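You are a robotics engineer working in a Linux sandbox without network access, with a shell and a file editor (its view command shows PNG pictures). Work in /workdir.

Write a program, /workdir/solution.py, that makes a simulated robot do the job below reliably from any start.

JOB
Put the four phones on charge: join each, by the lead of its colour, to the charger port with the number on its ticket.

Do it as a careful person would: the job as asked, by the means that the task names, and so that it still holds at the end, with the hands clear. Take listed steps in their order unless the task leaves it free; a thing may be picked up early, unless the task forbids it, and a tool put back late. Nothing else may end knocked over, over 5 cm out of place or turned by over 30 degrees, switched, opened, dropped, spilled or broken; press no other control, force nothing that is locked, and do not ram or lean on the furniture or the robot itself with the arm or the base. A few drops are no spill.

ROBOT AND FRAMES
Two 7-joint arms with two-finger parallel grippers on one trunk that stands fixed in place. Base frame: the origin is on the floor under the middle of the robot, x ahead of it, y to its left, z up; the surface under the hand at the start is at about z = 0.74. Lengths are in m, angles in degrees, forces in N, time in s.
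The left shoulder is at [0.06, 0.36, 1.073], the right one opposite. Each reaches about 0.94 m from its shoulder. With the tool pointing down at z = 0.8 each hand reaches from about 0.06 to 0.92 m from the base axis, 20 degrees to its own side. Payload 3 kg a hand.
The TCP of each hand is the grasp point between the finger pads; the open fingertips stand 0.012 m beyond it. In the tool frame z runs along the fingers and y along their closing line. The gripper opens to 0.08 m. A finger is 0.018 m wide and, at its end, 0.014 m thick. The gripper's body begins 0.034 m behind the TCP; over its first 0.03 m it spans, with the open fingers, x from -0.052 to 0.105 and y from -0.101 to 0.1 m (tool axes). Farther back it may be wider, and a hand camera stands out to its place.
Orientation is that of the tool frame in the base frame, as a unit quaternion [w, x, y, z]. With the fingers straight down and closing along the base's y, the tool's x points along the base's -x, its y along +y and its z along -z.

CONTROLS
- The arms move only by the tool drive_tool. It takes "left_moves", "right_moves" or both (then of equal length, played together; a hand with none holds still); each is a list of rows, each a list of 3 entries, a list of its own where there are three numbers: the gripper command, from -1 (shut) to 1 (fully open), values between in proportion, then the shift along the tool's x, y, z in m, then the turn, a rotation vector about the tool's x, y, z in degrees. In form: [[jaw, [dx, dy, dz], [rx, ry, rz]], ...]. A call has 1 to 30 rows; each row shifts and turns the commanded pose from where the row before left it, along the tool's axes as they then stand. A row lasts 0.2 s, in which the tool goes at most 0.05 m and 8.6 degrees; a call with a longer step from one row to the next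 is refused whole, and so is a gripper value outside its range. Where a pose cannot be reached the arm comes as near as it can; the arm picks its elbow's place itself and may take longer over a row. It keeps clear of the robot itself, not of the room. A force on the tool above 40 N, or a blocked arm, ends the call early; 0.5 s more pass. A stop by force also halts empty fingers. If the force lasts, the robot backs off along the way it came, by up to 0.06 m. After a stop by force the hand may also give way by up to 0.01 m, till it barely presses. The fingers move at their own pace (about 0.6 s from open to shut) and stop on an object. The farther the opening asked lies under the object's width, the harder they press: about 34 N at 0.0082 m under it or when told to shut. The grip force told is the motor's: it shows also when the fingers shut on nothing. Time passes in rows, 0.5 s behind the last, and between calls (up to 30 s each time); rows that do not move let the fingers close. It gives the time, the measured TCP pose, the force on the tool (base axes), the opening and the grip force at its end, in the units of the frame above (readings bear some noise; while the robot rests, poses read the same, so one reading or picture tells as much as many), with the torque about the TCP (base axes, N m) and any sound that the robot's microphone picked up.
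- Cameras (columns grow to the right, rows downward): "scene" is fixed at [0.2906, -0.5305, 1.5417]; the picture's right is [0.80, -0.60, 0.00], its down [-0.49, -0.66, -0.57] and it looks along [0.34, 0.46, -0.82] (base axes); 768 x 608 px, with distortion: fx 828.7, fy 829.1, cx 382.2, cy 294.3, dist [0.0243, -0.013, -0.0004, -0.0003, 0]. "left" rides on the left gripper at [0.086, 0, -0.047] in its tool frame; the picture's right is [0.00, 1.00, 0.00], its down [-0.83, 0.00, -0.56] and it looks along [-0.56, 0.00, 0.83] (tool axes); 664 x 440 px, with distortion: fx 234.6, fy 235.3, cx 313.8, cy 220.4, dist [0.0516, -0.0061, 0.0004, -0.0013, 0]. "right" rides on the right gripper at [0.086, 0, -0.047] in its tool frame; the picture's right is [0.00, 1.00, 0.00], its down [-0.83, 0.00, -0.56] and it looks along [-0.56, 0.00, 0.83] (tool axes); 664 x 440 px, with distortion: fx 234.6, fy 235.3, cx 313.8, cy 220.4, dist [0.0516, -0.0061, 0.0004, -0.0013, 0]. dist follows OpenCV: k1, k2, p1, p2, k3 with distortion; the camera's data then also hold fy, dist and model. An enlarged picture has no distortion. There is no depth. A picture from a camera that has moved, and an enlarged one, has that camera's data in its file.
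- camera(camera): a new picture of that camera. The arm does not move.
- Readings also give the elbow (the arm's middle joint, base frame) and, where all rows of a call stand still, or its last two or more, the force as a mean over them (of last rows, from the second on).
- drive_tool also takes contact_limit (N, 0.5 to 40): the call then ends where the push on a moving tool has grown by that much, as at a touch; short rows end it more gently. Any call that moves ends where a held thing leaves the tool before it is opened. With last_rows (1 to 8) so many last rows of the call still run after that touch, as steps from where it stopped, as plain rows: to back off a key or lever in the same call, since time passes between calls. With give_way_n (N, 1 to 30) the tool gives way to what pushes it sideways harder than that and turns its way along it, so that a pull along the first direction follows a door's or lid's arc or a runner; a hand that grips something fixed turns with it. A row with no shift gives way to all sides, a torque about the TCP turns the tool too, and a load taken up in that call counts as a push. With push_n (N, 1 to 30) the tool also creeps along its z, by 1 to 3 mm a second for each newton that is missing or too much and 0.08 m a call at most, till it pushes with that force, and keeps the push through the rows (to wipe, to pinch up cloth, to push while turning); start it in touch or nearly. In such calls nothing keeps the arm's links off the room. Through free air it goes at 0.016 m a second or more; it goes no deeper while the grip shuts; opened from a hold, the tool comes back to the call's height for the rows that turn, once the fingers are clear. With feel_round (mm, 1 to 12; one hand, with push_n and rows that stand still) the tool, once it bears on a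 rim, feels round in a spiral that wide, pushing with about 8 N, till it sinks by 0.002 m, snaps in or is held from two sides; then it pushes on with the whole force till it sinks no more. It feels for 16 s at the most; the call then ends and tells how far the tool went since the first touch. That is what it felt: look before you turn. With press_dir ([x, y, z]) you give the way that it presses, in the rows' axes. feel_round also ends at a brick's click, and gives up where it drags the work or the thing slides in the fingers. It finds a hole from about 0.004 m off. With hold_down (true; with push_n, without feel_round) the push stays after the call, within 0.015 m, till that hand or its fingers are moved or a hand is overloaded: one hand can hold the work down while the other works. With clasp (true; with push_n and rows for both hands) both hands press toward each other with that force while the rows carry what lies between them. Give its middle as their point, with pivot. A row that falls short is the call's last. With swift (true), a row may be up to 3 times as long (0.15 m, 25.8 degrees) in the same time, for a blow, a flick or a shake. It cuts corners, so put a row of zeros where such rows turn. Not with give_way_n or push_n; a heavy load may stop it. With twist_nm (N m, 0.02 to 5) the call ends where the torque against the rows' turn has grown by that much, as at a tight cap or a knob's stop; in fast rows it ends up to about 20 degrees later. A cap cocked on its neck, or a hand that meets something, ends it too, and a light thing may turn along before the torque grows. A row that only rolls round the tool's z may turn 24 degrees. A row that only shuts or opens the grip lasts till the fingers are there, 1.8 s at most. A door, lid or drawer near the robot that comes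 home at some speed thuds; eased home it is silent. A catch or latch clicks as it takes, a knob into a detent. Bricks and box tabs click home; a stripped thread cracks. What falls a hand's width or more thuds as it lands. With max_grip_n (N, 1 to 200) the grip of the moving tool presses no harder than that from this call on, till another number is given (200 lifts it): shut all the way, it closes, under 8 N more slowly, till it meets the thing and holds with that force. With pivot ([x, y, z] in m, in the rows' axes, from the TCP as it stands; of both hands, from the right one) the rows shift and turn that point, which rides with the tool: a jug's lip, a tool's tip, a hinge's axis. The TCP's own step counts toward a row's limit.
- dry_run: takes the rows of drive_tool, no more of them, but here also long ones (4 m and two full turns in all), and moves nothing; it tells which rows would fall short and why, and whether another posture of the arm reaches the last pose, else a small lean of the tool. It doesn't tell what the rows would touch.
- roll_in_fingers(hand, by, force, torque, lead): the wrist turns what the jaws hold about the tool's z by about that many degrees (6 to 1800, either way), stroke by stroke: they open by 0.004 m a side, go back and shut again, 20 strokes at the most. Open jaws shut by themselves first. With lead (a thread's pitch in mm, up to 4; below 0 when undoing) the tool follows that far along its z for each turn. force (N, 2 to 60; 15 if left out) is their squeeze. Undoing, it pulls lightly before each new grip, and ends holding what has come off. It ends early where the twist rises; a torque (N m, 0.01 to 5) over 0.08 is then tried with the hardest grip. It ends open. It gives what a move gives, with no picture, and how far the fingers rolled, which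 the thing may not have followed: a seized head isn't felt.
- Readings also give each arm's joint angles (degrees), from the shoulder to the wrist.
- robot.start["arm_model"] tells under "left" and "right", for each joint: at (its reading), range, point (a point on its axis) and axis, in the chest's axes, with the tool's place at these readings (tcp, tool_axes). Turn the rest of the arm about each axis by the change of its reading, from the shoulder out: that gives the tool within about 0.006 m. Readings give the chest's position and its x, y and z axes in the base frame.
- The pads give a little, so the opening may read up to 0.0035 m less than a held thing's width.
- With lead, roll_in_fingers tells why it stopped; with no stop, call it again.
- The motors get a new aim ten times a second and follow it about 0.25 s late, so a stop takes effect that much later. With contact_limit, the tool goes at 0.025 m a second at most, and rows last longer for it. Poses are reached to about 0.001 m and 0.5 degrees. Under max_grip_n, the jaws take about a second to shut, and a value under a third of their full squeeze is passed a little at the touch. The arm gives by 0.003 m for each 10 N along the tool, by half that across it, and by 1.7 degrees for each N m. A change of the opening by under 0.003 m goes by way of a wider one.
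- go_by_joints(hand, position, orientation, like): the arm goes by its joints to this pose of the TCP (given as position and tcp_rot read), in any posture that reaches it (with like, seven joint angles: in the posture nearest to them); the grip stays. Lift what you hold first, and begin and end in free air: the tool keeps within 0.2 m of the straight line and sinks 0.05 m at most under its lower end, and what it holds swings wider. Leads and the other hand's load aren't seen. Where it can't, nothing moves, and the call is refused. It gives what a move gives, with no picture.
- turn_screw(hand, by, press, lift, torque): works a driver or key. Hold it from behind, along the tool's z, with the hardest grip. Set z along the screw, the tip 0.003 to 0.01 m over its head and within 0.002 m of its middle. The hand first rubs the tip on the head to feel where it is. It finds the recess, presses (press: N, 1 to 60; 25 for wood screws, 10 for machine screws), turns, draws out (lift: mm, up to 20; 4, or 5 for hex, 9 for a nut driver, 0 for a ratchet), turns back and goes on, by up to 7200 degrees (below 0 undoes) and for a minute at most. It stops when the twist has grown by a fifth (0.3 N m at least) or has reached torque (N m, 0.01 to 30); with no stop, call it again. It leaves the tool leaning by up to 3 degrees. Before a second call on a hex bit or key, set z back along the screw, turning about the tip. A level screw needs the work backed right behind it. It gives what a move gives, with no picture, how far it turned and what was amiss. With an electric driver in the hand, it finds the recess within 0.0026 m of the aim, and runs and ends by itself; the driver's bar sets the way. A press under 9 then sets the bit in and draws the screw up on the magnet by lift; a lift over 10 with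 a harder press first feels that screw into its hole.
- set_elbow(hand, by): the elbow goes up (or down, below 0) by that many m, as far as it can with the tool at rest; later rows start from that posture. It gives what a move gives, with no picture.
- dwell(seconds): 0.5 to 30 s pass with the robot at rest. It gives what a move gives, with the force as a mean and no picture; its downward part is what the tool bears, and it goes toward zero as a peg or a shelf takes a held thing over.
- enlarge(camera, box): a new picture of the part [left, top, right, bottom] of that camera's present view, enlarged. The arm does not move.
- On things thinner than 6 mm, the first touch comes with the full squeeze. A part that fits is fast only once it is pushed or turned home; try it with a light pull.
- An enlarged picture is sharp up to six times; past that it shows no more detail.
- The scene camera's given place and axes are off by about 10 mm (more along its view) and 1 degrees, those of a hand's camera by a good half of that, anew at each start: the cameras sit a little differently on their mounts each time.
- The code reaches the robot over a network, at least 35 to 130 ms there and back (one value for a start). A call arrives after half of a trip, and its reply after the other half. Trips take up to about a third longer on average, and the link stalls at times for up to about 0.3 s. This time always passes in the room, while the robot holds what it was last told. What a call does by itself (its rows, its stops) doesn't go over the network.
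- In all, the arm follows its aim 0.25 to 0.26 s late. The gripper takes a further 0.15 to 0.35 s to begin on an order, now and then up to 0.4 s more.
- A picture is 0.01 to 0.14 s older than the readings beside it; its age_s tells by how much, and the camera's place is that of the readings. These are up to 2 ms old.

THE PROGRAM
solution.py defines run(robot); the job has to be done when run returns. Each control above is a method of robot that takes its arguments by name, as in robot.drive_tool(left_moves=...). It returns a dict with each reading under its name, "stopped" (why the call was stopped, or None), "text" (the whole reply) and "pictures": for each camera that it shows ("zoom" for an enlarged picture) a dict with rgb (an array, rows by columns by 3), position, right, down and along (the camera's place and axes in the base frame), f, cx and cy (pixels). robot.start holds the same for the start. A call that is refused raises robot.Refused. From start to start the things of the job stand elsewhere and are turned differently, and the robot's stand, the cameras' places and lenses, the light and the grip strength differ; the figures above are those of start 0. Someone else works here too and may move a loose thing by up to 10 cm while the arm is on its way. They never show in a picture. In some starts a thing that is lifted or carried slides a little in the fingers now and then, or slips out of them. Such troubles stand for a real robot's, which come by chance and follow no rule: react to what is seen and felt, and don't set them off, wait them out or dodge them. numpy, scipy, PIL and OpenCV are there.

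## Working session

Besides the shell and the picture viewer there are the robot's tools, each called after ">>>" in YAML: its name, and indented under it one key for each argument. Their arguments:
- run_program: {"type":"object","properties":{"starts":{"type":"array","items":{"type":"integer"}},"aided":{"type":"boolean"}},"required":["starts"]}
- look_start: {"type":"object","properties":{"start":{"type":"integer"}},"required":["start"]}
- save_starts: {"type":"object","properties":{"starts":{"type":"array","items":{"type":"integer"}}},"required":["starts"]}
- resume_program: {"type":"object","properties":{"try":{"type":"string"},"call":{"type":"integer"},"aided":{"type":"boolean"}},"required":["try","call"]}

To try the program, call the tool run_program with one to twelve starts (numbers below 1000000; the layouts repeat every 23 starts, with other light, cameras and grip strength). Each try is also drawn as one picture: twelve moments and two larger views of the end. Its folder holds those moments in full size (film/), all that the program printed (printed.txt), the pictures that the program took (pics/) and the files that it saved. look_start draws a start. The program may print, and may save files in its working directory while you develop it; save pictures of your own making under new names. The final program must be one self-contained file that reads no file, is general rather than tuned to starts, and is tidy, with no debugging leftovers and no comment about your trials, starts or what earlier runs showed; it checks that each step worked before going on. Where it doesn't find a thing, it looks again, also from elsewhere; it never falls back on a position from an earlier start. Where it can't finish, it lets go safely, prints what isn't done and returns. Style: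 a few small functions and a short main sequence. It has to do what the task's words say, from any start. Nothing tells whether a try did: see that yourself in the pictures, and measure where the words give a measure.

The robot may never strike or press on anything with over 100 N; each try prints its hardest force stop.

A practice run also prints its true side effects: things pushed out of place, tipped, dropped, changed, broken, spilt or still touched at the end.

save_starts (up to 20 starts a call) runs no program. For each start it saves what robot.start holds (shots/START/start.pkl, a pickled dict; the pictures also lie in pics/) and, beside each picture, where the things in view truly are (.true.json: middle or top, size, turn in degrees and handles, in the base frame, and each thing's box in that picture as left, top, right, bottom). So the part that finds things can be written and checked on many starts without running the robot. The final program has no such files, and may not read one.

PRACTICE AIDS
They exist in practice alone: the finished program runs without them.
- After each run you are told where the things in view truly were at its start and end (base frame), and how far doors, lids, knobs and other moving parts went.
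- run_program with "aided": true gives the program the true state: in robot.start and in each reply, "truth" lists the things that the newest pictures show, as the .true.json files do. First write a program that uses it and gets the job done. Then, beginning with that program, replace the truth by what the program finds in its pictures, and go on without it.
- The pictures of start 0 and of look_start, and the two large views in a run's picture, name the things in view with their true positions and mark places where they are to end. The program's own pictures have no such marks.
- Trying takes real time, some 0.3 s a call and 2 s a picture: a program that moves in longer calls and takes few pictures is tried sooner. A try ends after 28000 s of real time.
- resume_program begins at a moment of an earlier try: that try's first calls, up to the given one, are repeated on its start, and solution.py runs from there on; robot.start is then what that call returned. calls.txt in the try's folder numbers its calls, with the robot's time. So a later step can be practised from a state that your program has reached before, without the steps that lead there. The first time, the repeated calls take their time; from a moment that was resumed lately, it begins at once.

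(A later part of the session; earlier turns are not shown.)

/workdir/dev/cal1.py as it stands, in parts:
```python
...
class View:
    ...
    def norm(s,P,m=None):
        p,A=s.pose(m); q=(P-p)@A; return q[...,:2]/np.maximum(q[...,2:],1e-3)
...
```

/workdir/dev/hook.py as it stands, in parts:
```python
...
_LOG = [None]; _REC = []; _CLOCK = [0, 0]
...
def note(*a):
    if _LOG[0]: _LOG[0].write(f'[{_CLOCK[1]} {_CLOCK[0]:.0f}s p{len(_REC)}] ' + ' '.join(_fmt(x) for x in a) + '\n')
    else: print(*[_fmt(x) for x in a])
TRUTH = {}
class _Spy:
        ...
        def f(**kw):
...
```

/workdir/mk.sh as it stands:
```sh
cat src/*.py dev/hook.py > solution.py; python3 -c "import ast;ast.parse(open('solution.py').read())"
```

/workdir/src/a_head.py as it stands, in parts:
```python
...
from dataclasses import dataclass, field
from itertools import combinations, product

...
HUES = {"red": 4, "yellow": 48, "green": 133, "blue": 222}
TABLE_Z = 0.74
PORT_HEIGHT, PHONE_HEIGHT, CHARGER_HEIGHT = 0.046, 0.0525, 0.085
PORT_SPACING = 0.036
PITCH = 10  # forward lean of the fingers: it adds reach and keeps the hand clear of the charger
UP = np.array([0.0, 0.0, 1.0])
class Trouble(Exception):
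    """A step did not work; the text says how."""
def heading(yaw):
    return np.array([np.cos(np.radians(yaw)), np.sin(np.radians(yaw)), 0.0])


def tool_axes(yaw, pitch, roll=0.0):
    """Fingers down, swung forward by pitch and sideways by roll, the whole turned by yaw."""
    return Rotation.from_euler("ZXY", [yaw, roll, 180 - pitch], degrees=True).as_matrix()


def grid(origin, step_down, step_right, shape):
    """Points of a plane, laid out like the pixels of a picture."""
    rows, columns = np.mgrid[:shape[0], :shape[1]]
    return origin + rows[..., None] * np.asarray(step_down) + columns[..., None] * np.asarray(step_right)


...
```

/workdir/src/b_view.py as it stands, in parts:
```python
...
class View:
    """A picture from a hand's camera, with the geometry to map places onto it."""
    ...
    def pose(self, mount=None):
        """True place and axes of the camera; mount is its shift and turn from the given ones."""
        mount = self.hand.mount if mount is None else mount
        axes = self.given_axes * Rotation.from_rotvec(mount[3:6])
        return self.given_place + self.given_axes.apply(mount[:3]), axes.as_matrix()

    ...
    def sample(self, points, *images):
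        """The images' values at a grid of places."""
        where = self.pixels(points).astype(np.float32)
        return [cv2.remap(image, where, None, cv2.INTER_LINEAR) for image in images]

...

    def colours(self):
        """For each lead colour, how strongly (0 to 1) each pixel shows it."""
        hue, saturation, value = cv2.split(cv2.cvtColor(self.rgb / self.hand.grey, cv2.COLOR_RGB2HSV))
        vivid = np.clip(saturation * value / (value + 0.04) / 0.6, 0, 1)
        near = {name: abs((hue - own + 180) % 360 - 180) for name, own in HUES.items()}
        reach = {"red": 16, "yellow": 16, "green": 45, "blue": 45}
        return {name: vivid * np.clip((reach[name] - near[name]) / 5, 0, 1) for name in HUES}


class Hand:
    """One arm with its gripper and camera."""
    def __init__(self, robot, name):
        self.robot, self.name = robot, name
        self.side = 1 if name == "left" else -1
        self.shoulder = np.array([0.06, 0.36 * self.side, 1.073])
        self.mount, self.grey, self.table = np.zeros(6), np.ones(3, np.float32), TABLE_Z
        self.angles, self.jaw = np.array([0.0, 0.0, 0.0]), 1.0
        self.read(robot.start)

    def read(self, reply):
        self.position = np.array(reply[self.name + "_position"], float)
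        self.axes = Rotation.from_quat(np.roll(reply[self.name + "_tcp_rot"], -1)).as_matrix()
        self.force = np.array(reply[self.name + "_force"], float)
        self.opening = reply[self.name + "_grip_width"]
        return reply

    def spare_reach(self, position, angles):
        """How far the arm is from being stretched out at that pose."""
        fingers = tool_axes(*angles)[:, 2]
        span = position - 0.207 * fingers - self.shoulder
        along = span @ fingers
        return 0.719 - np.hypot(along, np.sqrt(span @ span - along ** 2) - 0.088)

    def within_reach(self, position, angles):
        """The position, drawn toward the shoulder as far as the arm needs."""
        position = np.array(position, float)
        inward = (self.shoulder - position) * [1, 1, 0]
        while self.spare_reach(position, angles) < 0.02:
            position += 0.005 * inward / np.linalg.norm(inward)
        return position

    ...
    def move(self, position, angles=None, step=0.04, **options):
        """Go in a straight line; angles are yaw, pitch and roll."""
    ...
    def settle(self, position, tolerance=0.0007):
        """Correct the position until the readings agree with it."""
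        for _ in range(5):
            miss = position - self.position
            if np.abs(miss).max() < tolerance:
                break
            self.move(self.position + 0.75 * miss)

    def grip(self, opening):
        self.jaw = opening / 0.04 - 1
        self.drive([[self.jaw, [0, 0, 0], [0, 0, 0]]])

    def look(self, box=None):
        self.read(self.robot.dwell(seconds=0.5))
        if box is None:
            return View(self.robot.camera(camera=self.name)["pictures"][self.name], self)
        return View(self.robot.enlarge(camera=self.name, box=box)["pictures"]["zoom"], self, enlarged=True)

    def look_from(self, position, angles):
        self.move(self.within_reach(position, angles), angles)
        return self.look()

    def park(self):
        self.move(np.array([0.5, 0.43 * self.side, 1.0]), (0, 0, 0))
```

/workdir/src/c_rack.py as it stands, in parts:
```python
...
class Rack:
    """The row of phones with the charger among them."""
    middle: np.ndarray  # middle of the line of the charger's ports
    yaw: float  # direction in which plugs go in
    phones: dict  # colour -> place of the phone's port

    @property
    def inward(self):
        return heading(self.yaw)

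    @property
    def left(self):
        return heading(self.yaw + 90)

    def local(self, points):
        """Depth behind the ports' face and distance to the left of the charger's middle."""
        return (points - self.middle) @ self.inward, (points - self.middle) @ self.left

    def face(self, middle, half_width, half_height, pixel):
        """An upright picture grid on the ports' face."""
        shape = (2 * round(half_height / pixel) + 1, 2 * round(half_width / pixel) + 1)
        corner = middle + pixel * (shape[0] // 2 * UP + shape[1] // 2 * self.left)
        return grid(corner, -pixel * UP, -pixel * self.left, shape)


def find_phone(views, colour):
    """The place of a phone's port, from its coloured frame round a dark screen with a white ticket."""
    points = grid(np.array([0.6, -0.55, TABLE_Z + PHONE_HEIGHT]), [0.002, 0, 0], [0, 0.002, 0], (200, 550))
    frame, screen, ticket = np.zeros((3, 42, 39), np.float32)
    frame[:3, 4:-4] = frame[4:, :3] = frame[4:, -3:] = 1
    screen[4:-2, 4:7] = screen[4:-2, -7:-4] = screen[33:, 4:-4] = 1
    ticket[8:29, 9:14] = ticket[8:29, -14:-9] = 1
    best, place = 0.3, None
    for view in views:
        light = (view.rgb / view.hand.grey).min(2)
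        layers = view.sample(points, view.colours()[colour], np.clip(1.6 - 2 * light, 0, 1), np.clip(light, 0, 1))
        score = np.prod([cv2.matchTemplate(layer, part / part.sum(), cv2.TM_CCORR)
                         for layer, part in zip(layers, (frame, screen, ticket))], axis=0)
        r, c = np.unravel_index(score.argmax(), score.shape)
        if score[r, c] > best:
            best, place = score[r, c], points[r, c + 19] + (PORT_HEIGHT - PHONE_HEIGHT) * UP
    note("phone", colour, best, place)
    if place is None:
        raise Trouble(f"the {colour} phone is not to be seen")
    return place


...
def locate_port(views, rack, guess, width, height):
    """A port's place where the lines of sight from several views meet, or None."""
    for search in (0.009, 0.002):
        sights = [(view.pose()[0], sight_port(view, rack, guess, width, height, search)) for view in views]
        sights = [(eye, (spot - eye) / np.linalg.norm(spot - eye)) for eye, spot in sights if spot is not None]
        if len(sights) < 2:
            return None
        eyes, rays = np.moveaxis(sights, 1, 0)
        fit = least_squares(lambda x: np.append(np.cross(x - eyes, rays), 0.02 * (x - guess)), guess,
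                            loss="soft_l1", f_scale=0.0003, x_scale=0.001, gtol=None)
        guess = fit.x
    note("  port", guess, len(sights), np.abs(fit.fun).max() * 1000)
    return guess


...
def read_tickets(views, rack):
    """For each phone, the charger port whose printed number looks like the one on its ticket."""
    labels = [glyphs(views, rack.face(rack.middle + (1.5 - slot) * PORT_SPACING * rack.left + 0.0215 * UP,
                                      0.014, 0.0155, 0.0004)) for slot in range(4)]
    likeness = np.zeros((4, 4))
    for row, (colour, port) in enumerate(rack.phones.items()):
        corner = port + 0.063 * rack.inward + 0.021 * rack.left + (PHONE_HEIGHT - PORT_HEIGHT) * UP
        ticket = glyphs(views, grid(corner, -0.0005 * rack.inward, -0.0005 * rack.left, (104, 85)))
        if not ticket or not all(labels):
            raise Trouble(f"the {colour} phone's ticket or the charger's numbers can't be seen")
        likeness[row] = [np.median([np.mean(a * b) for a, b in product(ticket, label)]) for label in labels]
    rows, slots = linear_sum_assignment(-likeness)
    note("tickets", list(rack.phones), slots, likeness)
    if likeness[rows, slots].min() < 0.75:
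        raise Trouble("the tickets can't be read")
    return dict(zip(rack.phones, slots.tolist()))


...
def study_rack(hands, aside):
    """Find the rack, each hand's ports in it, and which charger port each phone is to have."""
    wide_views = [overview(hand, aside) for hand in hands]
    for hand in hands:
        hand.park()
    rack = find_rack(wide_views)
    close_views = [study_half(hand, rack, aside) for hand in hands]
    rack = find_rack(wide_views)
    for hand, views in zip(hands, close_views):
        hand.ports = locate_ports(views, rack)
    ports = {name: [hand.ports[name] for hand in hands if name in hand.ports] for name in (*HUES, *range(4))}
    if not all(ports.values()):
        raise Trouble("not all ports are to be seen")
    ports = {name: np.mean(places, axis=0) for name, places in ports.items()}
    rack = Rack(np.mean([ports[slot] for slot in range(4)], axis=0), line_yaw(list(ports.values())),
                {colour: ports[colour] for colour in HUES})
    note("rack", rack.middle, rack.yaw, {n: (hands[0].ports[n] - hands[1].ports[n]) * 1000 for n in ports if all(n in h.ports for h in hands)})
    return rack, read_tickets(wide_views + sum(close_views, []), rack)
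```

View /workdir/dev/g.png

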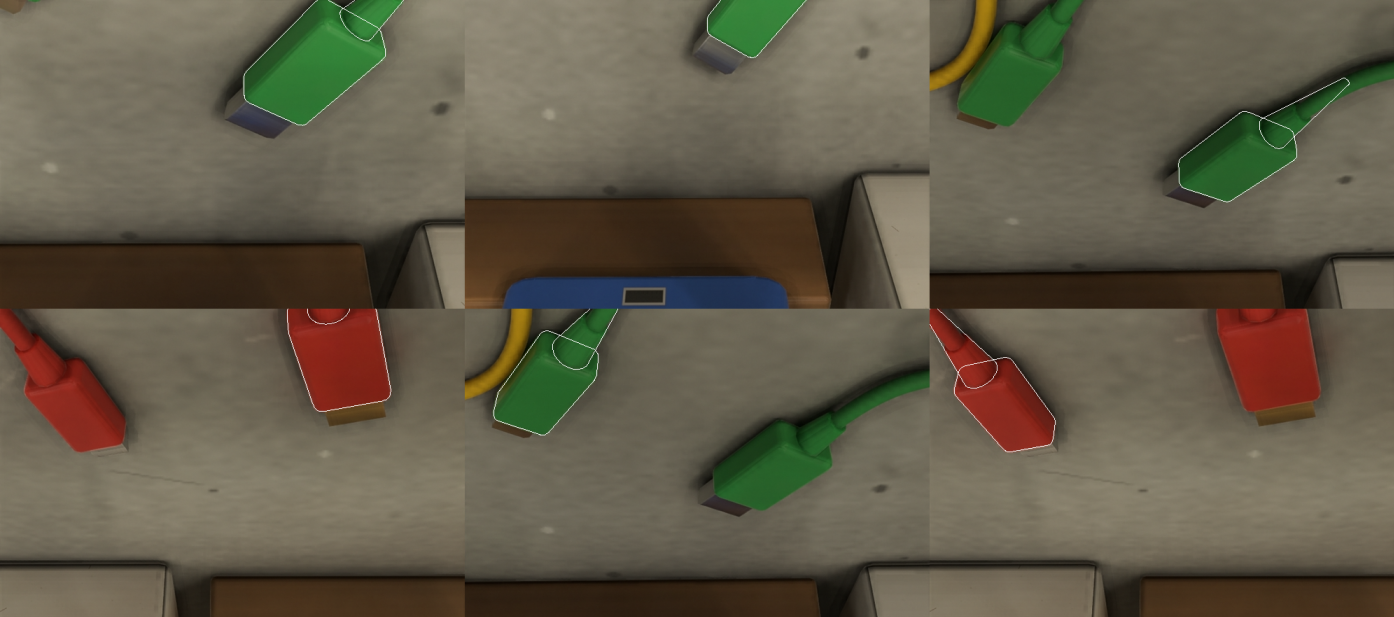

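```bash
cd /workdir; python3 - <<'E'
s=open('src/a_head.py').read()
s=s.replace('''PITCH = 10 ''','''BODY = {"wide": (0.026, 0.016, 0.008), "narrow": (0.024, 0.012, 0.008)}  # length, width, thickness
TONGUE = {"wide": 0.009, "narrow": 0.007}
BOOT, CABLE = 0.009, 0.004  # length of the sleeve behind a plug; thickness of a lead
CARRY_HEIGHT = 0.10  # of the grasp point over the table: the fingertips then clear the charger
PITCH = 10 ''')
s=s.replace('''TABLE_Z = 0.74''','''SATURATION = {"red": 0.75, "yellow": 0.85, "green": 0.6, "blue": 0.72}
TABLE_Z = 0.74''')
s=s.replace('from itertools import','from functools import cached_property\nfrom itertools import')
open('src/a_head.py','w').write(s)
s=open('src/b_view.py').read()
s=s.replace('''    def colours(self):''','''    @cached_property
    def colours(self):''')
s=s.replace('''        vivid = np.clip(saturation * value / (value + 0.04) / 0.6, 0, 1)
''','''        vivid = saturation * value / (value + 0.02)
''').replace('''        return {name: vivid * np.clip((reach[name] - near[name]) / 5, 0, 1) for name in HUES}''','''        return {name: np.clip(vivid / SATURATION[name] / 0.6 - 0.45, 0, 1) * np.clip((reach[name] - near[name]) / 5, 0, 1)
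                for name in HUES}''')
s=s.replace('''        self.angles, self.jaw''','''        self.ports = {}  # the ports' places as this hand's camera measured them
        self.angles, self.jaw''')
open('src/b_view.py','w').write(s)
s=open('src/c_rack.py').read()
s=s.replace('view.colours()[colour]','view.colours[colour]').replace('''    note("  port", guess, len(sights), np.abs(fit.fun).max() * 1000)
''','').replace('''    note("phone", colour, best, place)
''','').replace('''    phones: dict  # colour -> place of the phone's port
''','''    phones: dict  # colour -> place of the phone's port
    slots: dict = field(default_factory=dict)  # colour -> its charger port, counted from the left
    seated: set = field(default_factory=set)  # (colour, kind) of the plugs that are in
''').replace('''    def face(self, middle''','''    def port(self, colour, kind, hand=None):
        """Where a plug belongs, by that hand's own measure if it has one."""
        if kind == "narrow":
            name, place = colour, self.phones[colour]
        else:
            name = self.slots[colour]
            place = self.middle + (1.5 - name) * PORT_SPACING * self.left
        return hand.ports.get(name, place) if hand else place

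    def blocks(self):
        """What stands on the table, as boxes: depth from, to; left from, to; height."""
        boxes = [(0, 0.11, -0.079, 0.079, CHARGER_HEIGHT)]
        for port in self.phones.values():
            left = self.local(port)[1]
            boxes += [(0, 0.16, left - 0.04, left + 0.04, PHONE_HEIGHT + 0.001),
                      (0.085, 0.115, left - 0.05, left + 0.05, PHONE_HEIGHT + 0.008),
                      (0.005, 0.16, left - 0.054, left + 0.054, 0.04)]
        for name in self.seated:
            left = self.local(self.port(*name))[1]
            boxes.append((-0.038, 0, left - 0.009, left + 0.009, PORT_HEIGHT + 0.005))
        return boxes

    def height(self, points, margin):
        """The height over the table of whatever stands within margin of each point."""
        depth, left = self.local(points)
        return np.max([top * ((depth > d0 - margin) & (depth < d1 + margin) & (left > l0 - margin) & (left < l1 + margin))
                       for d0, d1, l0, l1, top in self.blocks()], axis=0)

    def face(self, middle''').replace('''    return rack, read_tickets(wide_views + sum(close_views, []), rack)''','''    rack.slots = read_tickets(wide_views + sum(close_views, []), rack)
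    return rack''').replace('''    note("tickets", list(rack.phones), slots, likeness)''','''    note("tickets", slots, likeness[rows, slots])''')
open('src/c_rack.py','w').write(s)
E
cat > src/d_plugs.py <<'E'
# ---------------------------------------------------------------- seeing plugs and leads

@dataclass
class Plug:
    colour: str
    kind: str
    place: np.ndarray  # middle of its body
    yaw: float  # the way its tongue points
    misfit: float = 0.0
    on_edge: bool = False

    @property
    def name(self):
        return self.colour, self.kind


def plug_shape(kind, on_edge=False):
    """Points on a plug's rounded body and on its sleeve; x points to the tongue."""
    ball = np.array([p for p in product((0, 0.5, 1), repeat=3) if max(p) == 1])
    corner = np.array(BODY[kind]) / 2 + 0.0018 * (ball / np.linalg.norm(ball, axis=1, keepdims=True) - 1)
    body = np.vstack([corner * signs for signs in product((-1, 1), repeat=3)])
    ring = np.array([np.roll(heading(angle), 1) for angle in range(0, 360, 20)])
    rear = np.array([-BODY[kind][0] / 2, 0, 0])
    sleeve = np.vstack([rear + 0.0037 * ring, rear - [BOOT, 0, 0] + 0.0028 * ring])
    return [body[:, [0, 2, 1]] if on_edge else body, sleeve]


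def fill_hull(image, pixels):
    cv2.fillConvexPoly(image, cv2.convexHull(np.round(pixels * 16).astype(np.int32)), 1, shift=4)


class Plan:
    """A view redrawn as from straight above, at the level of the leads, with the rack left out."""

    def __init__(self, view, rack, middle, half_size, pixel):
        self.view, self.pixel, self.eye = view, pixel, view.pose()[0]
        shape = tuple(2 * round(half / pixel) + 1 for half in half_size)
        self.origin = np.array([*(middle[:2] - pixel * (np.array(shape) // 2)), view.hand.table + 0.004])
        points = grid(self.origin, [pixel, 0, 0], [0, pixel, 0], shape)
        clear, *layers = view.sample(points, view.clear, *view.colours.values())
        hidden = np.zeros(shape, np.uint8)
        for d0, d1, l0, l1, top in rack.blocks():
            low = -0.014 + top if d0 < 0 else 0.0
            corners = np.array(list(product((d0 - 0.002, d1), (l0 - 0.002, l1 + 0.002), (low, top + 0.002))))
            fill_hull(hidden, self.pixels(corners @ [rack.inward, rack.left, UP] + [*rack.middle[:2], view.hand.table]))
        self.seen = (clear > 0.99) & (hidden == 0)
        self.colours = {name: layer * self.seen for name, layer in zip(HUES, layers)}
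        self.clutter = np.max(list(self.colours.values()), axis=0)

    def pixels(self, points):
        """Column and row at which the points show."""
        rays = points - self.eye
        level = self.eye + rays * (self.origin[2] - self.eye[2]) / np.minimum(rays[..., 2:], -1e-3)
        return (level - self.origin)[..., 1::-1] / self.pixel

    def place(self, row, column):
        return self.origin + self.pixel * np.array([row, column, 0])

    def at(self, layer, points):
        columns, rows = np.moveaxis(np.round(self.pixels(points)).astype(int), -1, 0)
        return layer[np.clip(rows, 0, layer.shape[0] - 1), np.clip(columns, 0, layer.shape[1] - 1)]


def fit_lying(plan, colour, kind, on_edge=False):
    """The pose near the plan's middle at which a plug's outline best fits the colour."""
    own, others = plan.colours[colour], np.max([v for name, v in plan.colours.items() if name != colour], axis=0)
    missing = np.clip(1 - own - 0.75 * others - 0.5 * ~plan.seen, 0, 1).astype(np.float32)
    centre, half = np.array(own.shape) // 2, round(0.028 / plan.pixel)
    middle = plan.place(*centre) + (BODY[kind][1] / 2 - 0.004) * on_edge * UP
    disc = cv2.getStructuringElement(cv2.MORPH_ELLIPSE, (2 * round(0.0035 / plan.pixel) + 1,) * 2)
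    parts = plug_shape(kind, on_edge)
    parts.append(np.array(list(product((-0.02, -0.04), (-0.006, 0.006), (0,)))))  # where the lead leaves

    def attempt(yaw):
        body, sleeve, lead = masks = np.zeros((3, 2 * half + 1, 2 * half + 1), np.float32)
        for mask, part in zip(masks, parts):
            turned = part @ [heading(yaw), heading(yaw + 90), UP]
            fill_hull(mask, plan.pixels(middle + turned) - centre[::-1] + half)
        inside = np.maximum(body, sleeve)
        rim = cv2.dilate(inside, disc) * (1 - inside) * (1 - lead)
        cost = cv2.matchTemplate(missing, inside, cv2.TM_CCORR) + cv2.matchTemplate(own, rim, cv2.TM_CCORR)
        r, c = np.unravel_index(cost.argmin(), cost.shape)
        place = [*plan.place(r + half, c + half)[:2], middle[2]]
        return Plug(colour, kind, np.array(place), (yaw + 180) % 360 - 180, cost[r, c] / inside.sum(), on_edge)

    rough = min(map(attempt, range(0, 360, 12)), key=lambda plug: plug.misfit)
    return min((attempt(rough.yaw + turn) for turn in np.arange(-7.5, 8, 1.5)), key=lambda plug: plug.misfit)


def thick_spots(plan, colour, count=4):
    """Places where a colour is broader than a lead."""
    size = round(0.009 / plan.pixel)
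    thick = cv2.blur(plan.colours[colour], (size, size))
    for _ in range(count):
        r, c = np.unravel_index(cv2.blur(thick, (size, size)).argmax(), thick.shape)
        if thick[r, c] < 0.55:
            return
        yield plan.place(r, c)
        cv2.circle(thick, (int(c), int(r)), round(0.018 / plan.pixel), 0, -1)


def find_plugs(plans, rack, colour):
    """The loose plugs of a lead, by kind; one that doesn't show is left out."""
    kinds = [kind for kind in BODY if (colour, kind) not in rack.seated]
    fits = []
    for plan in plans:
        for spot in thick_spots(plan, colour):
            nearest = min(np.linalg.norm(spot - other.eye) for other in plans)
            if np.linalg.norm(spot - plan.eye) < nearest + 0.06:
                patch = Plan(plan.view, rack, spot, (0.038, 0.038), 0.001)
                fits.append([fit_lying(patch, colour, kind) for kind in kinds])
    options = [[None] + [fit[k] for fit in fits] for k in range(len(kinds))]

    def cost(choice):
        found = [plug for plug in choice if plug]
        same = len(found) == 2 and np.linalg.norm(found[0].place - found[1].place) < 0.011
        return sum(plug.misfit if plug else 0.55 for plug in choice) + 10 * same

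    return {plug.kind: plug for plug in min(product(*options), key=cost) if plug}


def survey(hands, rack, shift=(0.0, 0.0)):
    """Plans of the table in front of the rack, one from each hand; shift is forward and outward."""
    plans = []
    for hand in hands:
        place = rack.middle + (shift[0] - 0.09) * rack.inward + (0.2 + shift[1]) * hand.side * rack.left
        view = hand.look_from([*place[:2], hand.table + 0.19], (rack.yaw, 0, 0))
        plans.append(Plan(view, rack, hand.position + [0.03, 0, 0], (0.2, 0.34), 0.001))
    return plans


def look_closely(hand, rack, plug):
    """See a plug from straight above; gives its exact pose and a plan of what lies round it."""
    for _ in range(3):
        angles = (rack.yaw, -5, 0)
        above = plug.place + [0.004, 0, 0.155] - tool_axes(*angles) @ [0.086, 0, -0.047]
        view = hand.look_from(above, angles)
        patch = Plan(view, rack, plug.place, (0.045, 0.045), 0.0005)
        fits = [fit_lying(patch, plug.colour, kind, on_edge) for kind, on_edge in product(BODY, (False, True))
                if (plug.colour, kind) not in rack.seated]
        seen = min(fits, key=lambda fit: fit.misfit + 0.06 * fit.on_edge)
        note("close", seen, [round(float(f.misfit), 2) for f in fits], TRUTHOF(seen))
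        if seen.misfit > 0.5:
            break
        if np.linalg.norm(seen.place - plug.place) < 0.014:
            return seen, Plan(view, rack, seen.place, (0.13, 0.13), 0.0005)
        plug = seen
    raise Trouble(f"the {plug.kind} {plug.colour} plug is not where it was")


def outside_distance(corners, points):
    """Signed distance of points from the convex hull of corners, in the picture."""
    hull = corners[cv2.convexHull(corners.astype(np.float32), returnPoints=False)[:, 0]]
    edges = np.roll(hull, -1, axis=0) - hull
    normals = edges[:, ::-1] * [1, -1] / (np.linalg.norm(edges, axis=1, keepdims=True) + 1e-9)
    return (points @ normals.T - (normals * hull).sum(1)).max(1)


def fit_outline(view, colour, kind, pose_of, guesses, spread):
    """Fit a plug's outline to the colour's edge in an enlarged view.

    pose_of gives the plug's place and axes from the numbers sought; spread is how far these may
    stray from the guess. Gives the numbers and the share of the outline that was found.
    """
    mask = (cv2.GaussianBlur(view.colours[colour], (0, 0), 1.0) > 0.6).astype(np.uint8)
    edge = np.argwhere(mask > cv2.erode(mask, cv2.getStructuringElement(cv2.MORPH_CROSS, (3, 3))))[::2, ::-1].astype(float)
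    parts = plug_shape(kind)

    def outlines(x):
        place, axes = pose_of(x)
        return [view.pixels(place + part @ axes.T) for part in parts]

    def distances(x, points):
        return np.min([outside_distance(corners, points) for corners in outlines(x)], axis=0) + 0.5

    results = []
    for guess in np.array(guesses, float):
        x = guess
        for gate, scale in ((30, 6), (10, 2), (4, 1)):
            near = edge[np.abs(distances(x, edge)) < gate]
            x = least_squares(lambda x: np.append(distances(x, near), 2 * (x - guess) / spread), x,
                              loss="cauchy", f_scale=scale, x_scale=spread, max_nfev=25).x
        length = cv2.arcLength(cv2.convexHull(outlines(x)[0].astype(np.float32)), True)
        results.append((2 * np.sum(np.abs(distances(x, edge)) < 1.8) / length, x))
    share, x = max(results, key=lambda result: result[0])
    SHOW(view, outlines(x))
    return x, share


def enlarged_at(hand, place, half_width):
    """An enlarged view round a place."""
    whole = View(hand.robot.start["pictures"][hand.name], hand)
    local = (place - hand.position) @ hand.axes
    start = hand.robot.start
    axes = Rotation.from_quat(np.roll(start[hand.name + "_tcp_rot"], -1))
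    column, row = whole.pixels(start[hand.name + "_position"] + axes.apply(local))
    left, top = int(column - half_width), int(min(row - half_width / 1.5, whole.rgb.shape[0] - half_width / 0.75 - 1))
    return hand.look([left, top, left + 2 * half_width, top + int(half_width / 0.75)])


E
cat > src/e_act.py <<'E'
# ---------------------------------------------------------------- handling plugs

@dataclass
class Grasp:
    position: np.ndarray
    angles: tuple
    opening: float  # of the jaws on the way down
    offset: np.ndarray  # middle of the plug's body in the tool's frame
    square: bool  # the plug is held by its body, tongue ahead, so it can go into a port


def box_points(xs, ys, zs, step=0.01):
    ranges = [np.linspace(low, high, int((high - low) / step) + 2) for low, high in (xs, ys, zs)]
    return np.array(list(product(*ranges)))


HAND_BODY = np.vstack([box_points((-0.021, 0.021), (-0.101, 0.101), (-0.045, -0.036)),
                       box_points((-0.053, -0.03), (-0.02, 0.02), (-0.06, -0.052)),
                       box_points((0.076, 0.108), (-0.014, 0.014), (-0.06, -0.04))])


def hand_is_clear(hand, rack, position, angles, opening):
    """Whether the arm reaches the pose, with hand and fingers clear of the table and the rack."""
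    fingers = [box_points((-0.009, 0.009), (-opening / 2 - out, opening / 2 + out), (z, z + 0.001))
               for out, z in ((0.014, 0.011), (0.017, -0.01), (0.026, -0.03))]
    points = position + np.vstack([HAND_BODY, *fingers]) @ tool_axes(*angles).T
    below = rack.height(points, 0.003)
    return (hand.spare_reach(position, angles) > 0.012
            and np.all(points[:, 2] - hand.table >= np.where(below > 0, below + 0.002, -0.001)))


def wrist_yaw(hand, position, yaw):
    """That direction as the angle to which the wrist can turn, or None."""
    x, y, _ = position - hand.shoulder
    inward = -hand.side * (yaw - np.degrees(np.arctan2(y, x)))
    turn = (inward + 105) % 360 - 105
    return yaw - hand.side * (turn - inward) if turn < 190 else None


def covered(plan, position, yaw, inner, opening):
    """The area of leads and plugs, in square millimetres, that the fingers would meet."""
    strip = box_points((-0.0095, 0.0095), (inner, opening / 2 + 0.015), (0, 0), 0.001)[::2]
    points = np.vstack([strip, strip * [1, -1, 1]]) @ [heading(yaw), heading(yaw + 90), UP]
    return float(np.sum(plan.at(plan.clutter, points + [*position[:2], plan.origin[2]]) > 0.5))


def fingertips_down(hand, spot, angles, gap):
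    """The grasp point's place at which the fingertips stand at spot, gap above the table."""
    lowest = 0.009 * abs(np.sin(np.radians(angles[1])))
    return np.array([*spot[:2], hand.table + gap + lowest]) - 0.012 * tool_axes(*angles)[:, 2]


def body_grasps(hand, rack, plug, plan):
    """Ways to take a plug by its body, each with its cost."""
    width = BODY[plug.kind][2 if plug.on_edge else 1]
    for turn, pitch, back in product((0, 12, -12, 24, -24, 180, 165, 195), (PITCH, 18, 2), (0.003, 0, 0.007, 0.011)):
        spot = plug.place - back * heading(plug.yaw)
        yaw = wrist_yaw(hand, spot, plug.yaw + turn)
        if yaw is None:
            continue
        angles, skew = (yaw, pitch, 0), abs(np.sin(np.radians(turn)))
        opening = width + 0.008 + 0.03 * skew
        position = fingertips_down(hand, spot, angles, 0.0008)
        if hand_is_clear(hand, rack, position, angles, opening):
            clutter = covered(plan, spot, yaw, width / 2 + 0.002 + 0.014 * skew, opening)
            square = abs(turn) < 90 and not plug.on_edge
            cost = 20 * skew + 25 * (not square) + abs(pitch - PITCH) / 4 + 500 * abs(back - 0.003) + clutter / 2
            yield cost, Grasp(position, angles, opening, (plug.place - position) @ tool_axes(*angles), square)


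def pick_up(hand, grasp):
    above = np.array([*grasp.position[:2], hand.table + CARRY_HEIGHT])
    hand.jaw = grasp.opening / 0.04 - 1
    hand.move(above, grasp.angles)
    for height, tolerance in ((0.02, 0.0015), (0.003, 0.0008)):
        if hand.move(grasp.position + height * UP, step=0.02)["stopped"]:
            break
        hand.settle(grasp.position + height * UP, tolerance)
    else:
        hand.move(grasp.position)
        note("down", (hand.position - grasp.position) * 1000, hand.force)
        hand.grip(0)
        note("gripped", hand.opening, hand.force)
    hand.move(above, step=0.015)
    if hand.jaw > -1 or hand.opening < 0.002:
        raise Trouble("the fingers got no hold")


def carry(hand, rack, position, angles):
    """Take what is held to a place in front of the rack, going round the rack's ends."""
    lane = hand.position - max(0.0, rack.local(hand.position)[0] + 0.07) * rack.inward
    for goal, turn in ((lane, None), (position, angles)):
        if np.linalg.norm(goal - hand.position) > 0.01 or turn:
            if hand.move(goal, turn, step=0.02)["stopped"] or hand.opening < 0.002:
                raise Trouble("the plug was lost or caught on the way")


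def measure_hold(hand, rack, plug, port, offset, lean):
    """How the plug sits in the fingers: its middle in the tool's frame, the pitch and the yaw that set it straight."""
    for aside in (0, 0.02, -0.02):
        angles = (rack.yaw, -12, 0)
        place = port - 0.08 * rack.inward + aside * rack.left + 0.05 * UP
        carry(hand, rack, hand.within_reach(place, angles), angles)
        view = enlarged_at(hand, hand.position + hand.axes @ offset, 66)

        def pose_of(x):
            return hand.position + hand.axes @ x[:3], hand.axes @ tool_axes(x[4], x[3]).T

        guesses = [[offset[0] + slide, 0, offset[2], lean, 0] for slide in (0, 0.004, -0.004)]
        x, share = fit_outline(view, plug.colour, plug.kind, pose_of, guesses, np.array([0.003, 0.001, 0.003, 8, 2]))
        note("hold", x[:3] * 1000, x[3:], share, "from", offset * 1000, lean, HELDTRUTH(hand, plug))
        if share > 0.5:
            return x[:3], x[3], x[4]
    return None


def push_home(hand, rack, plug, port, hold, aim):
    """Line the plug up with the port, aim to one side of it, and push; whether it snapped in."""
    offset, lean, skew = hold
    angles = (rack.yaw + skew, lean, 0)
    home = port - BODY[plug.kind][0] / 2 * rack.inward - tool_axes(*angles) @ offset
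    ready = home - (TONGUE[plug.kind] + 0.004) * rack.inward + aim[0] * rack.left + aim[1] * UP
    carry(hand, rack, ready + 0.04 * UP - 0.002 * rack.inward, angles)
    hand.settle(ready + 0.04 * UP - 0.002 * rack.inward, 0.002)
    hand.move(ready, step=0.015)
    hand.settle(ready, 0.0006)
    before = hand.position - home
    reply = hand.move(hand.position + (TONGUE[plug.kind] + 0.013) * rack.inward, step=0.002, contact_limit=18)
    short = (home - hand.position) @ rack.inward
    note("push", before * 1000, (hand.position - home) * 1000, "snap" in reply["text"], hand.force)
    if "snap" in reply["text"] and short < 0.003:
        return True
    hand.move(ready, step=0.005)
    hand.move(ready + 0.04 * UP, step=0.015)
    return False


def let_go(hand):
    hand.grip(hand.opening + 0.007)
    hand.move(np.array([*hand.position[:2], hand.table + CARRY_HEIGHT]), step=0.012)


def insert(hand, rack, plug, grasp):
    """Put the held plug into its port; whether that worked. If not, it is still held."""
    port = rack.port(*plug.name, hand)
    hold = grasp.offset, grasp.angles[1], 0
    for aim in ((0, 0.0007), (0, 0.0015), (0.0017, 0.0007), (-0.0017, 0.0007), (0, -0.001)):
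        hold = measure_hold(hand, rack, plug, port, *hold[:2])
        if hold is None or not -4 < hold[1] < 24 or abs(hold[2]) > 6 or hold[0][0] > 0.002:
            return False
        if push_home(hand, rack, plug, port, hold, aim):
            rack.seated.add(plug.name)
            let_go(hand)
            return True
    return False


def free_spot(hand, taker, rack, plans, plug, partner):
    """A bare place to lay a plug, tongue toward the rack, from where the taker can get it."""
    rooms = [cv2.distanceTransform(((plan.clutter < 0.5) & plan.seen).astype(np.uint8), cv2.DIST_L2, 3) * plan.pixel
             for plan in plans]
    outline = box_points((-0.022, 0.014), (-0.018, 0.018), (0, 0), 0.006)
    spots = []
    for depth, left in product(np.arange(-0.15, -0.055, 0.01), np.arange(-0.36, 0.36, 0.01)):
        spot = rack.middle + depth * rack.inward + left * rack.left
        spot[2] = hand.table + 0.004
        k = np.argmin([np.linalg.norm(plan.eye - spot) for plan in plans])
        room = plans[k].at(rooms[k], spot + outline @ [rack.inward, rack.left, UP]).min()
        stretch = max(0.0, np.linalg.norm(spot - partner) - 0.23)
        way = np.linalg.norm(spot - plug.place) + np.linalg.norm(spot - rack.port(*plug.name))
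        spots.append((-min(room, 0.012) + 0.02 * way + 0.5 * stretch + 0.02 * abs(depth + 0.09), spot))
    for _, spot in sorted(spots, key=lambda item: item[0]):
        angles = (rack.yaw, PITCH, 0)
        position = fingertips_down(hand, spot, angles, 0.001)
        if all(hand_is_clear(h, rack, position, angles, 0.03) and h.spare_reach(position, angles) > 0.04 for h in (hand, taker)):
            return spot
    raise Trouble("there is no room to lay the plug down")


def lay_down(hand, rack, spot, grasp, plug):
    """Lay the held plug at spot with its tongue toward the rack."""
    yaw = rack.yaw + np.clip((grasp.angles[0] - plug.yaw + 180) % 360 - 180, -70, 70) * (not grasp.square)
    angles = (yaw, grasp.angles[1], 0)
    position = fingertips_down(hand, spot, angles, 0.002)
    carry(hand, rack, np.array([*position[:2], hand.table + CARRY_HEIGHT]), angles)
    hand.move(position + 0.006 * UP, step=0.015)
    hand.move(position, step=0.002, contact_limit=6)
    let_go(hand)


E
cat > src/z_main.py <<'E'
# ---------------------------------------------------------------- the job

def hand_for(hands, rack, name):
    """The hand that reaches a plug's port with most to spare."""
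    return max(hands, key=lambda hand: hand.spare_reach(rack.port(*name), (rack.yaw, PITCH, 0)))


def reaches(hand, rack, plug):
    return hand.spare_reach(plug.place + 0.01 * UP, (plug.yaw, PITCH, 0)) > 0.025


def work_on(hands, rack, name):
    """Bring one plug a step on: into its port, or to where it can be taken better."""
    plans = survey(hands, rack)
    plugs = find_plugs(plans, rack, name[0])
    note("== survey", name, [(p.kind, p.place, p.yaw, round(float(p.misfit), 2)) for p in plugs.values()])
    if name[1] not in plugs:
        raise Trouble(f"the {name[1]} {name[0]} plug is not to be seen")
    plug, taker = plugs[name[1]], hand_for(hands, rack, name)
    hand = taker if reaches(taker, rack, plug) else max(hands, key=lambda h: h.spare_reach(plug.place, (plug.yaw, PITCH, 0)))
    hands[hand is hands[0]].park()
    plug, plan = look_closely(hand, rack, plug)
    cost, grasp = min(body_grasps(hand, rack, plug, plan), key=lambda option: option[0], default=(None, None))
    note("grasp", hand.name, cost, grasp)
    if grasp is None:
        raise Trouble("no grasp")
    pick_up(hand, grasp)
    width = BODY[plug.kind][1]
    if hand is hand_for(hands, rack, plug.name) and grasp.square and abs(hand.opening - width + 0.0006) < 0.0015:
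        if insert(hand, rack, plug, grasp):
            return
    other = "wide" if plug.kind == "narrow" else "narrow"
    partner = plugs[other].place if other in plugs else rack.port(plug.colour, other)
    spot = free_spot(hand, hand_for(hands, rack, plug.name), rack, plans, plug, partner)
    note("lay", spot)
    lay_down(hand, rack, spot, grasp, plug)


def run(robot):
    hands = [Hand(robot, "left"), Hand(robot, "right")]
    rack = study_rack(hands, 0)
    _STATE["rack"] = dict(rack.__dict__); _STATE["ports"] = [h.ports for h in hands]
    for name in product(("red", "green", "yellow", "blue"), BODY):
        for _ in range(4):
            if name in rack.seated:
                break
            try:
                work_on(hands, rack, name)
            except Trouble as trouble:
                note("TROUBLE", trouble)
                for hand in hands:
                    if hand.jaw == -1:
                        let_go(hand)
    survey(hands, rack)
    note("END", len(rack.seated), set(product(HUES, BODY)) - rack.seated)
    for hand in hands:
        hand.park()
E
cat >> dev/hook.py <<'E'
def TRUTHOF(p):
    t = TRUTH.get(f'{p.kind} {p.colour} plug')
    return t and ('TRUE', (np.array(t['centre']) - p.place) * 1000, (t['yaw'] + 90 - p.yaw + 180) % 360 - 180, t['tilt'], t['foot_top_z'])
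def HELDTRUTH(h, p):
    t = TRUTH.get(f'{p.kind} {p.colour} plug')
    return t and ('TRUE', (np.array(t['centre']) - h.position) @ h.axes * 1000, t['tilt'], t['yaw'] + 90)
def SHOW(view, outs):
    im = view.rgb.astype(np.uint8).copy()
    for P in outs: cv2.polylines(im, [(cv2.convexHull(P.astype(np.float32)) * 16).astype(np.int32)], True, (255, 255, 255), 1, 8, 4)
    if _LOG[0]: cv2.imwrite(f'fit_{len(_REC):03d}.jpg', im[:, :, ::-1])
    else: SHOWN.append(im)
SHOWN = []
E
sh mk.sh
```

```text
(no output)
```

>>> run_program:
  starts: [0]
  aided: true

```text
start 0: the program ran to its end; ended at 677 s after 459 calls; force stops 0; side effects: none; picture: runs/011_start0/film.png
truly, at the start (base frame, m): red charging lead middle [0.616, 0.138, 0.742]; wide red plug middle [0.699, 0.113, 0.744], turned -126.0 degrees; narrow red plug middle [0.665, 0.067, 0.744], turned -126.0 degrees; yellow charging lead middle [0.597, -0.253, 0.743]; wide yellow plug middle [0.691, -0.257, 0.745], turned -111.0 degrees; narrow yellow plug middle [0.656, -0.311, 0.744], turned -113.0 degrees; blue charging lead middle [0.56, 0.287, 0.741]; wide blue plug middle [0.647, 0.289, 0.744], turned -107.0 degrees; narrow blue plug middle [0.63, 0.236, 0.744], turned -107.0 degrees; green charging lead middle [0.594, -0.161, 0.743]; wide green plug middle [0.632, -0.088, 0.744], turned -53.0 degrees; narrow green plug middle [0.688, -0.13, 0.744], turned -56.0 degrees
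truly, at the end (base frame, m): red charging lead middle [0.698, 0.114, 0.766]; wide red plug middle [0.747, -0.022, 0.786], turned -90.0 degrees; narrow red plug middle [0.747, 0.207, 0.786], turned -90.0 degrees; yellow charging lead middle [0.707, -0.007, 0.775]; wide yellow plug middle [0.747, -0.059, 0.786], turned -90.0 degrees; narrow yellow plug middle [0.747, 0.102, 0.786], turned -90.0 degrees; blue charging lead middle [0.699, -0.131, 0.781]; wide blue plug middle [0.747, 0.013, 0.786], turned -89.0 degrees; narrow blue plug middle [0.747, -0.183, 0.786], turned -90.0 degrees; green charging lead middle [0.713, -0.066, 0.786]; wide green plug middle [0.747, -0.094, 0.786], turned -91.0 degrees; narrow green plug middle [0.725, -0.136, 0.759], turned -144.0 degrees
```

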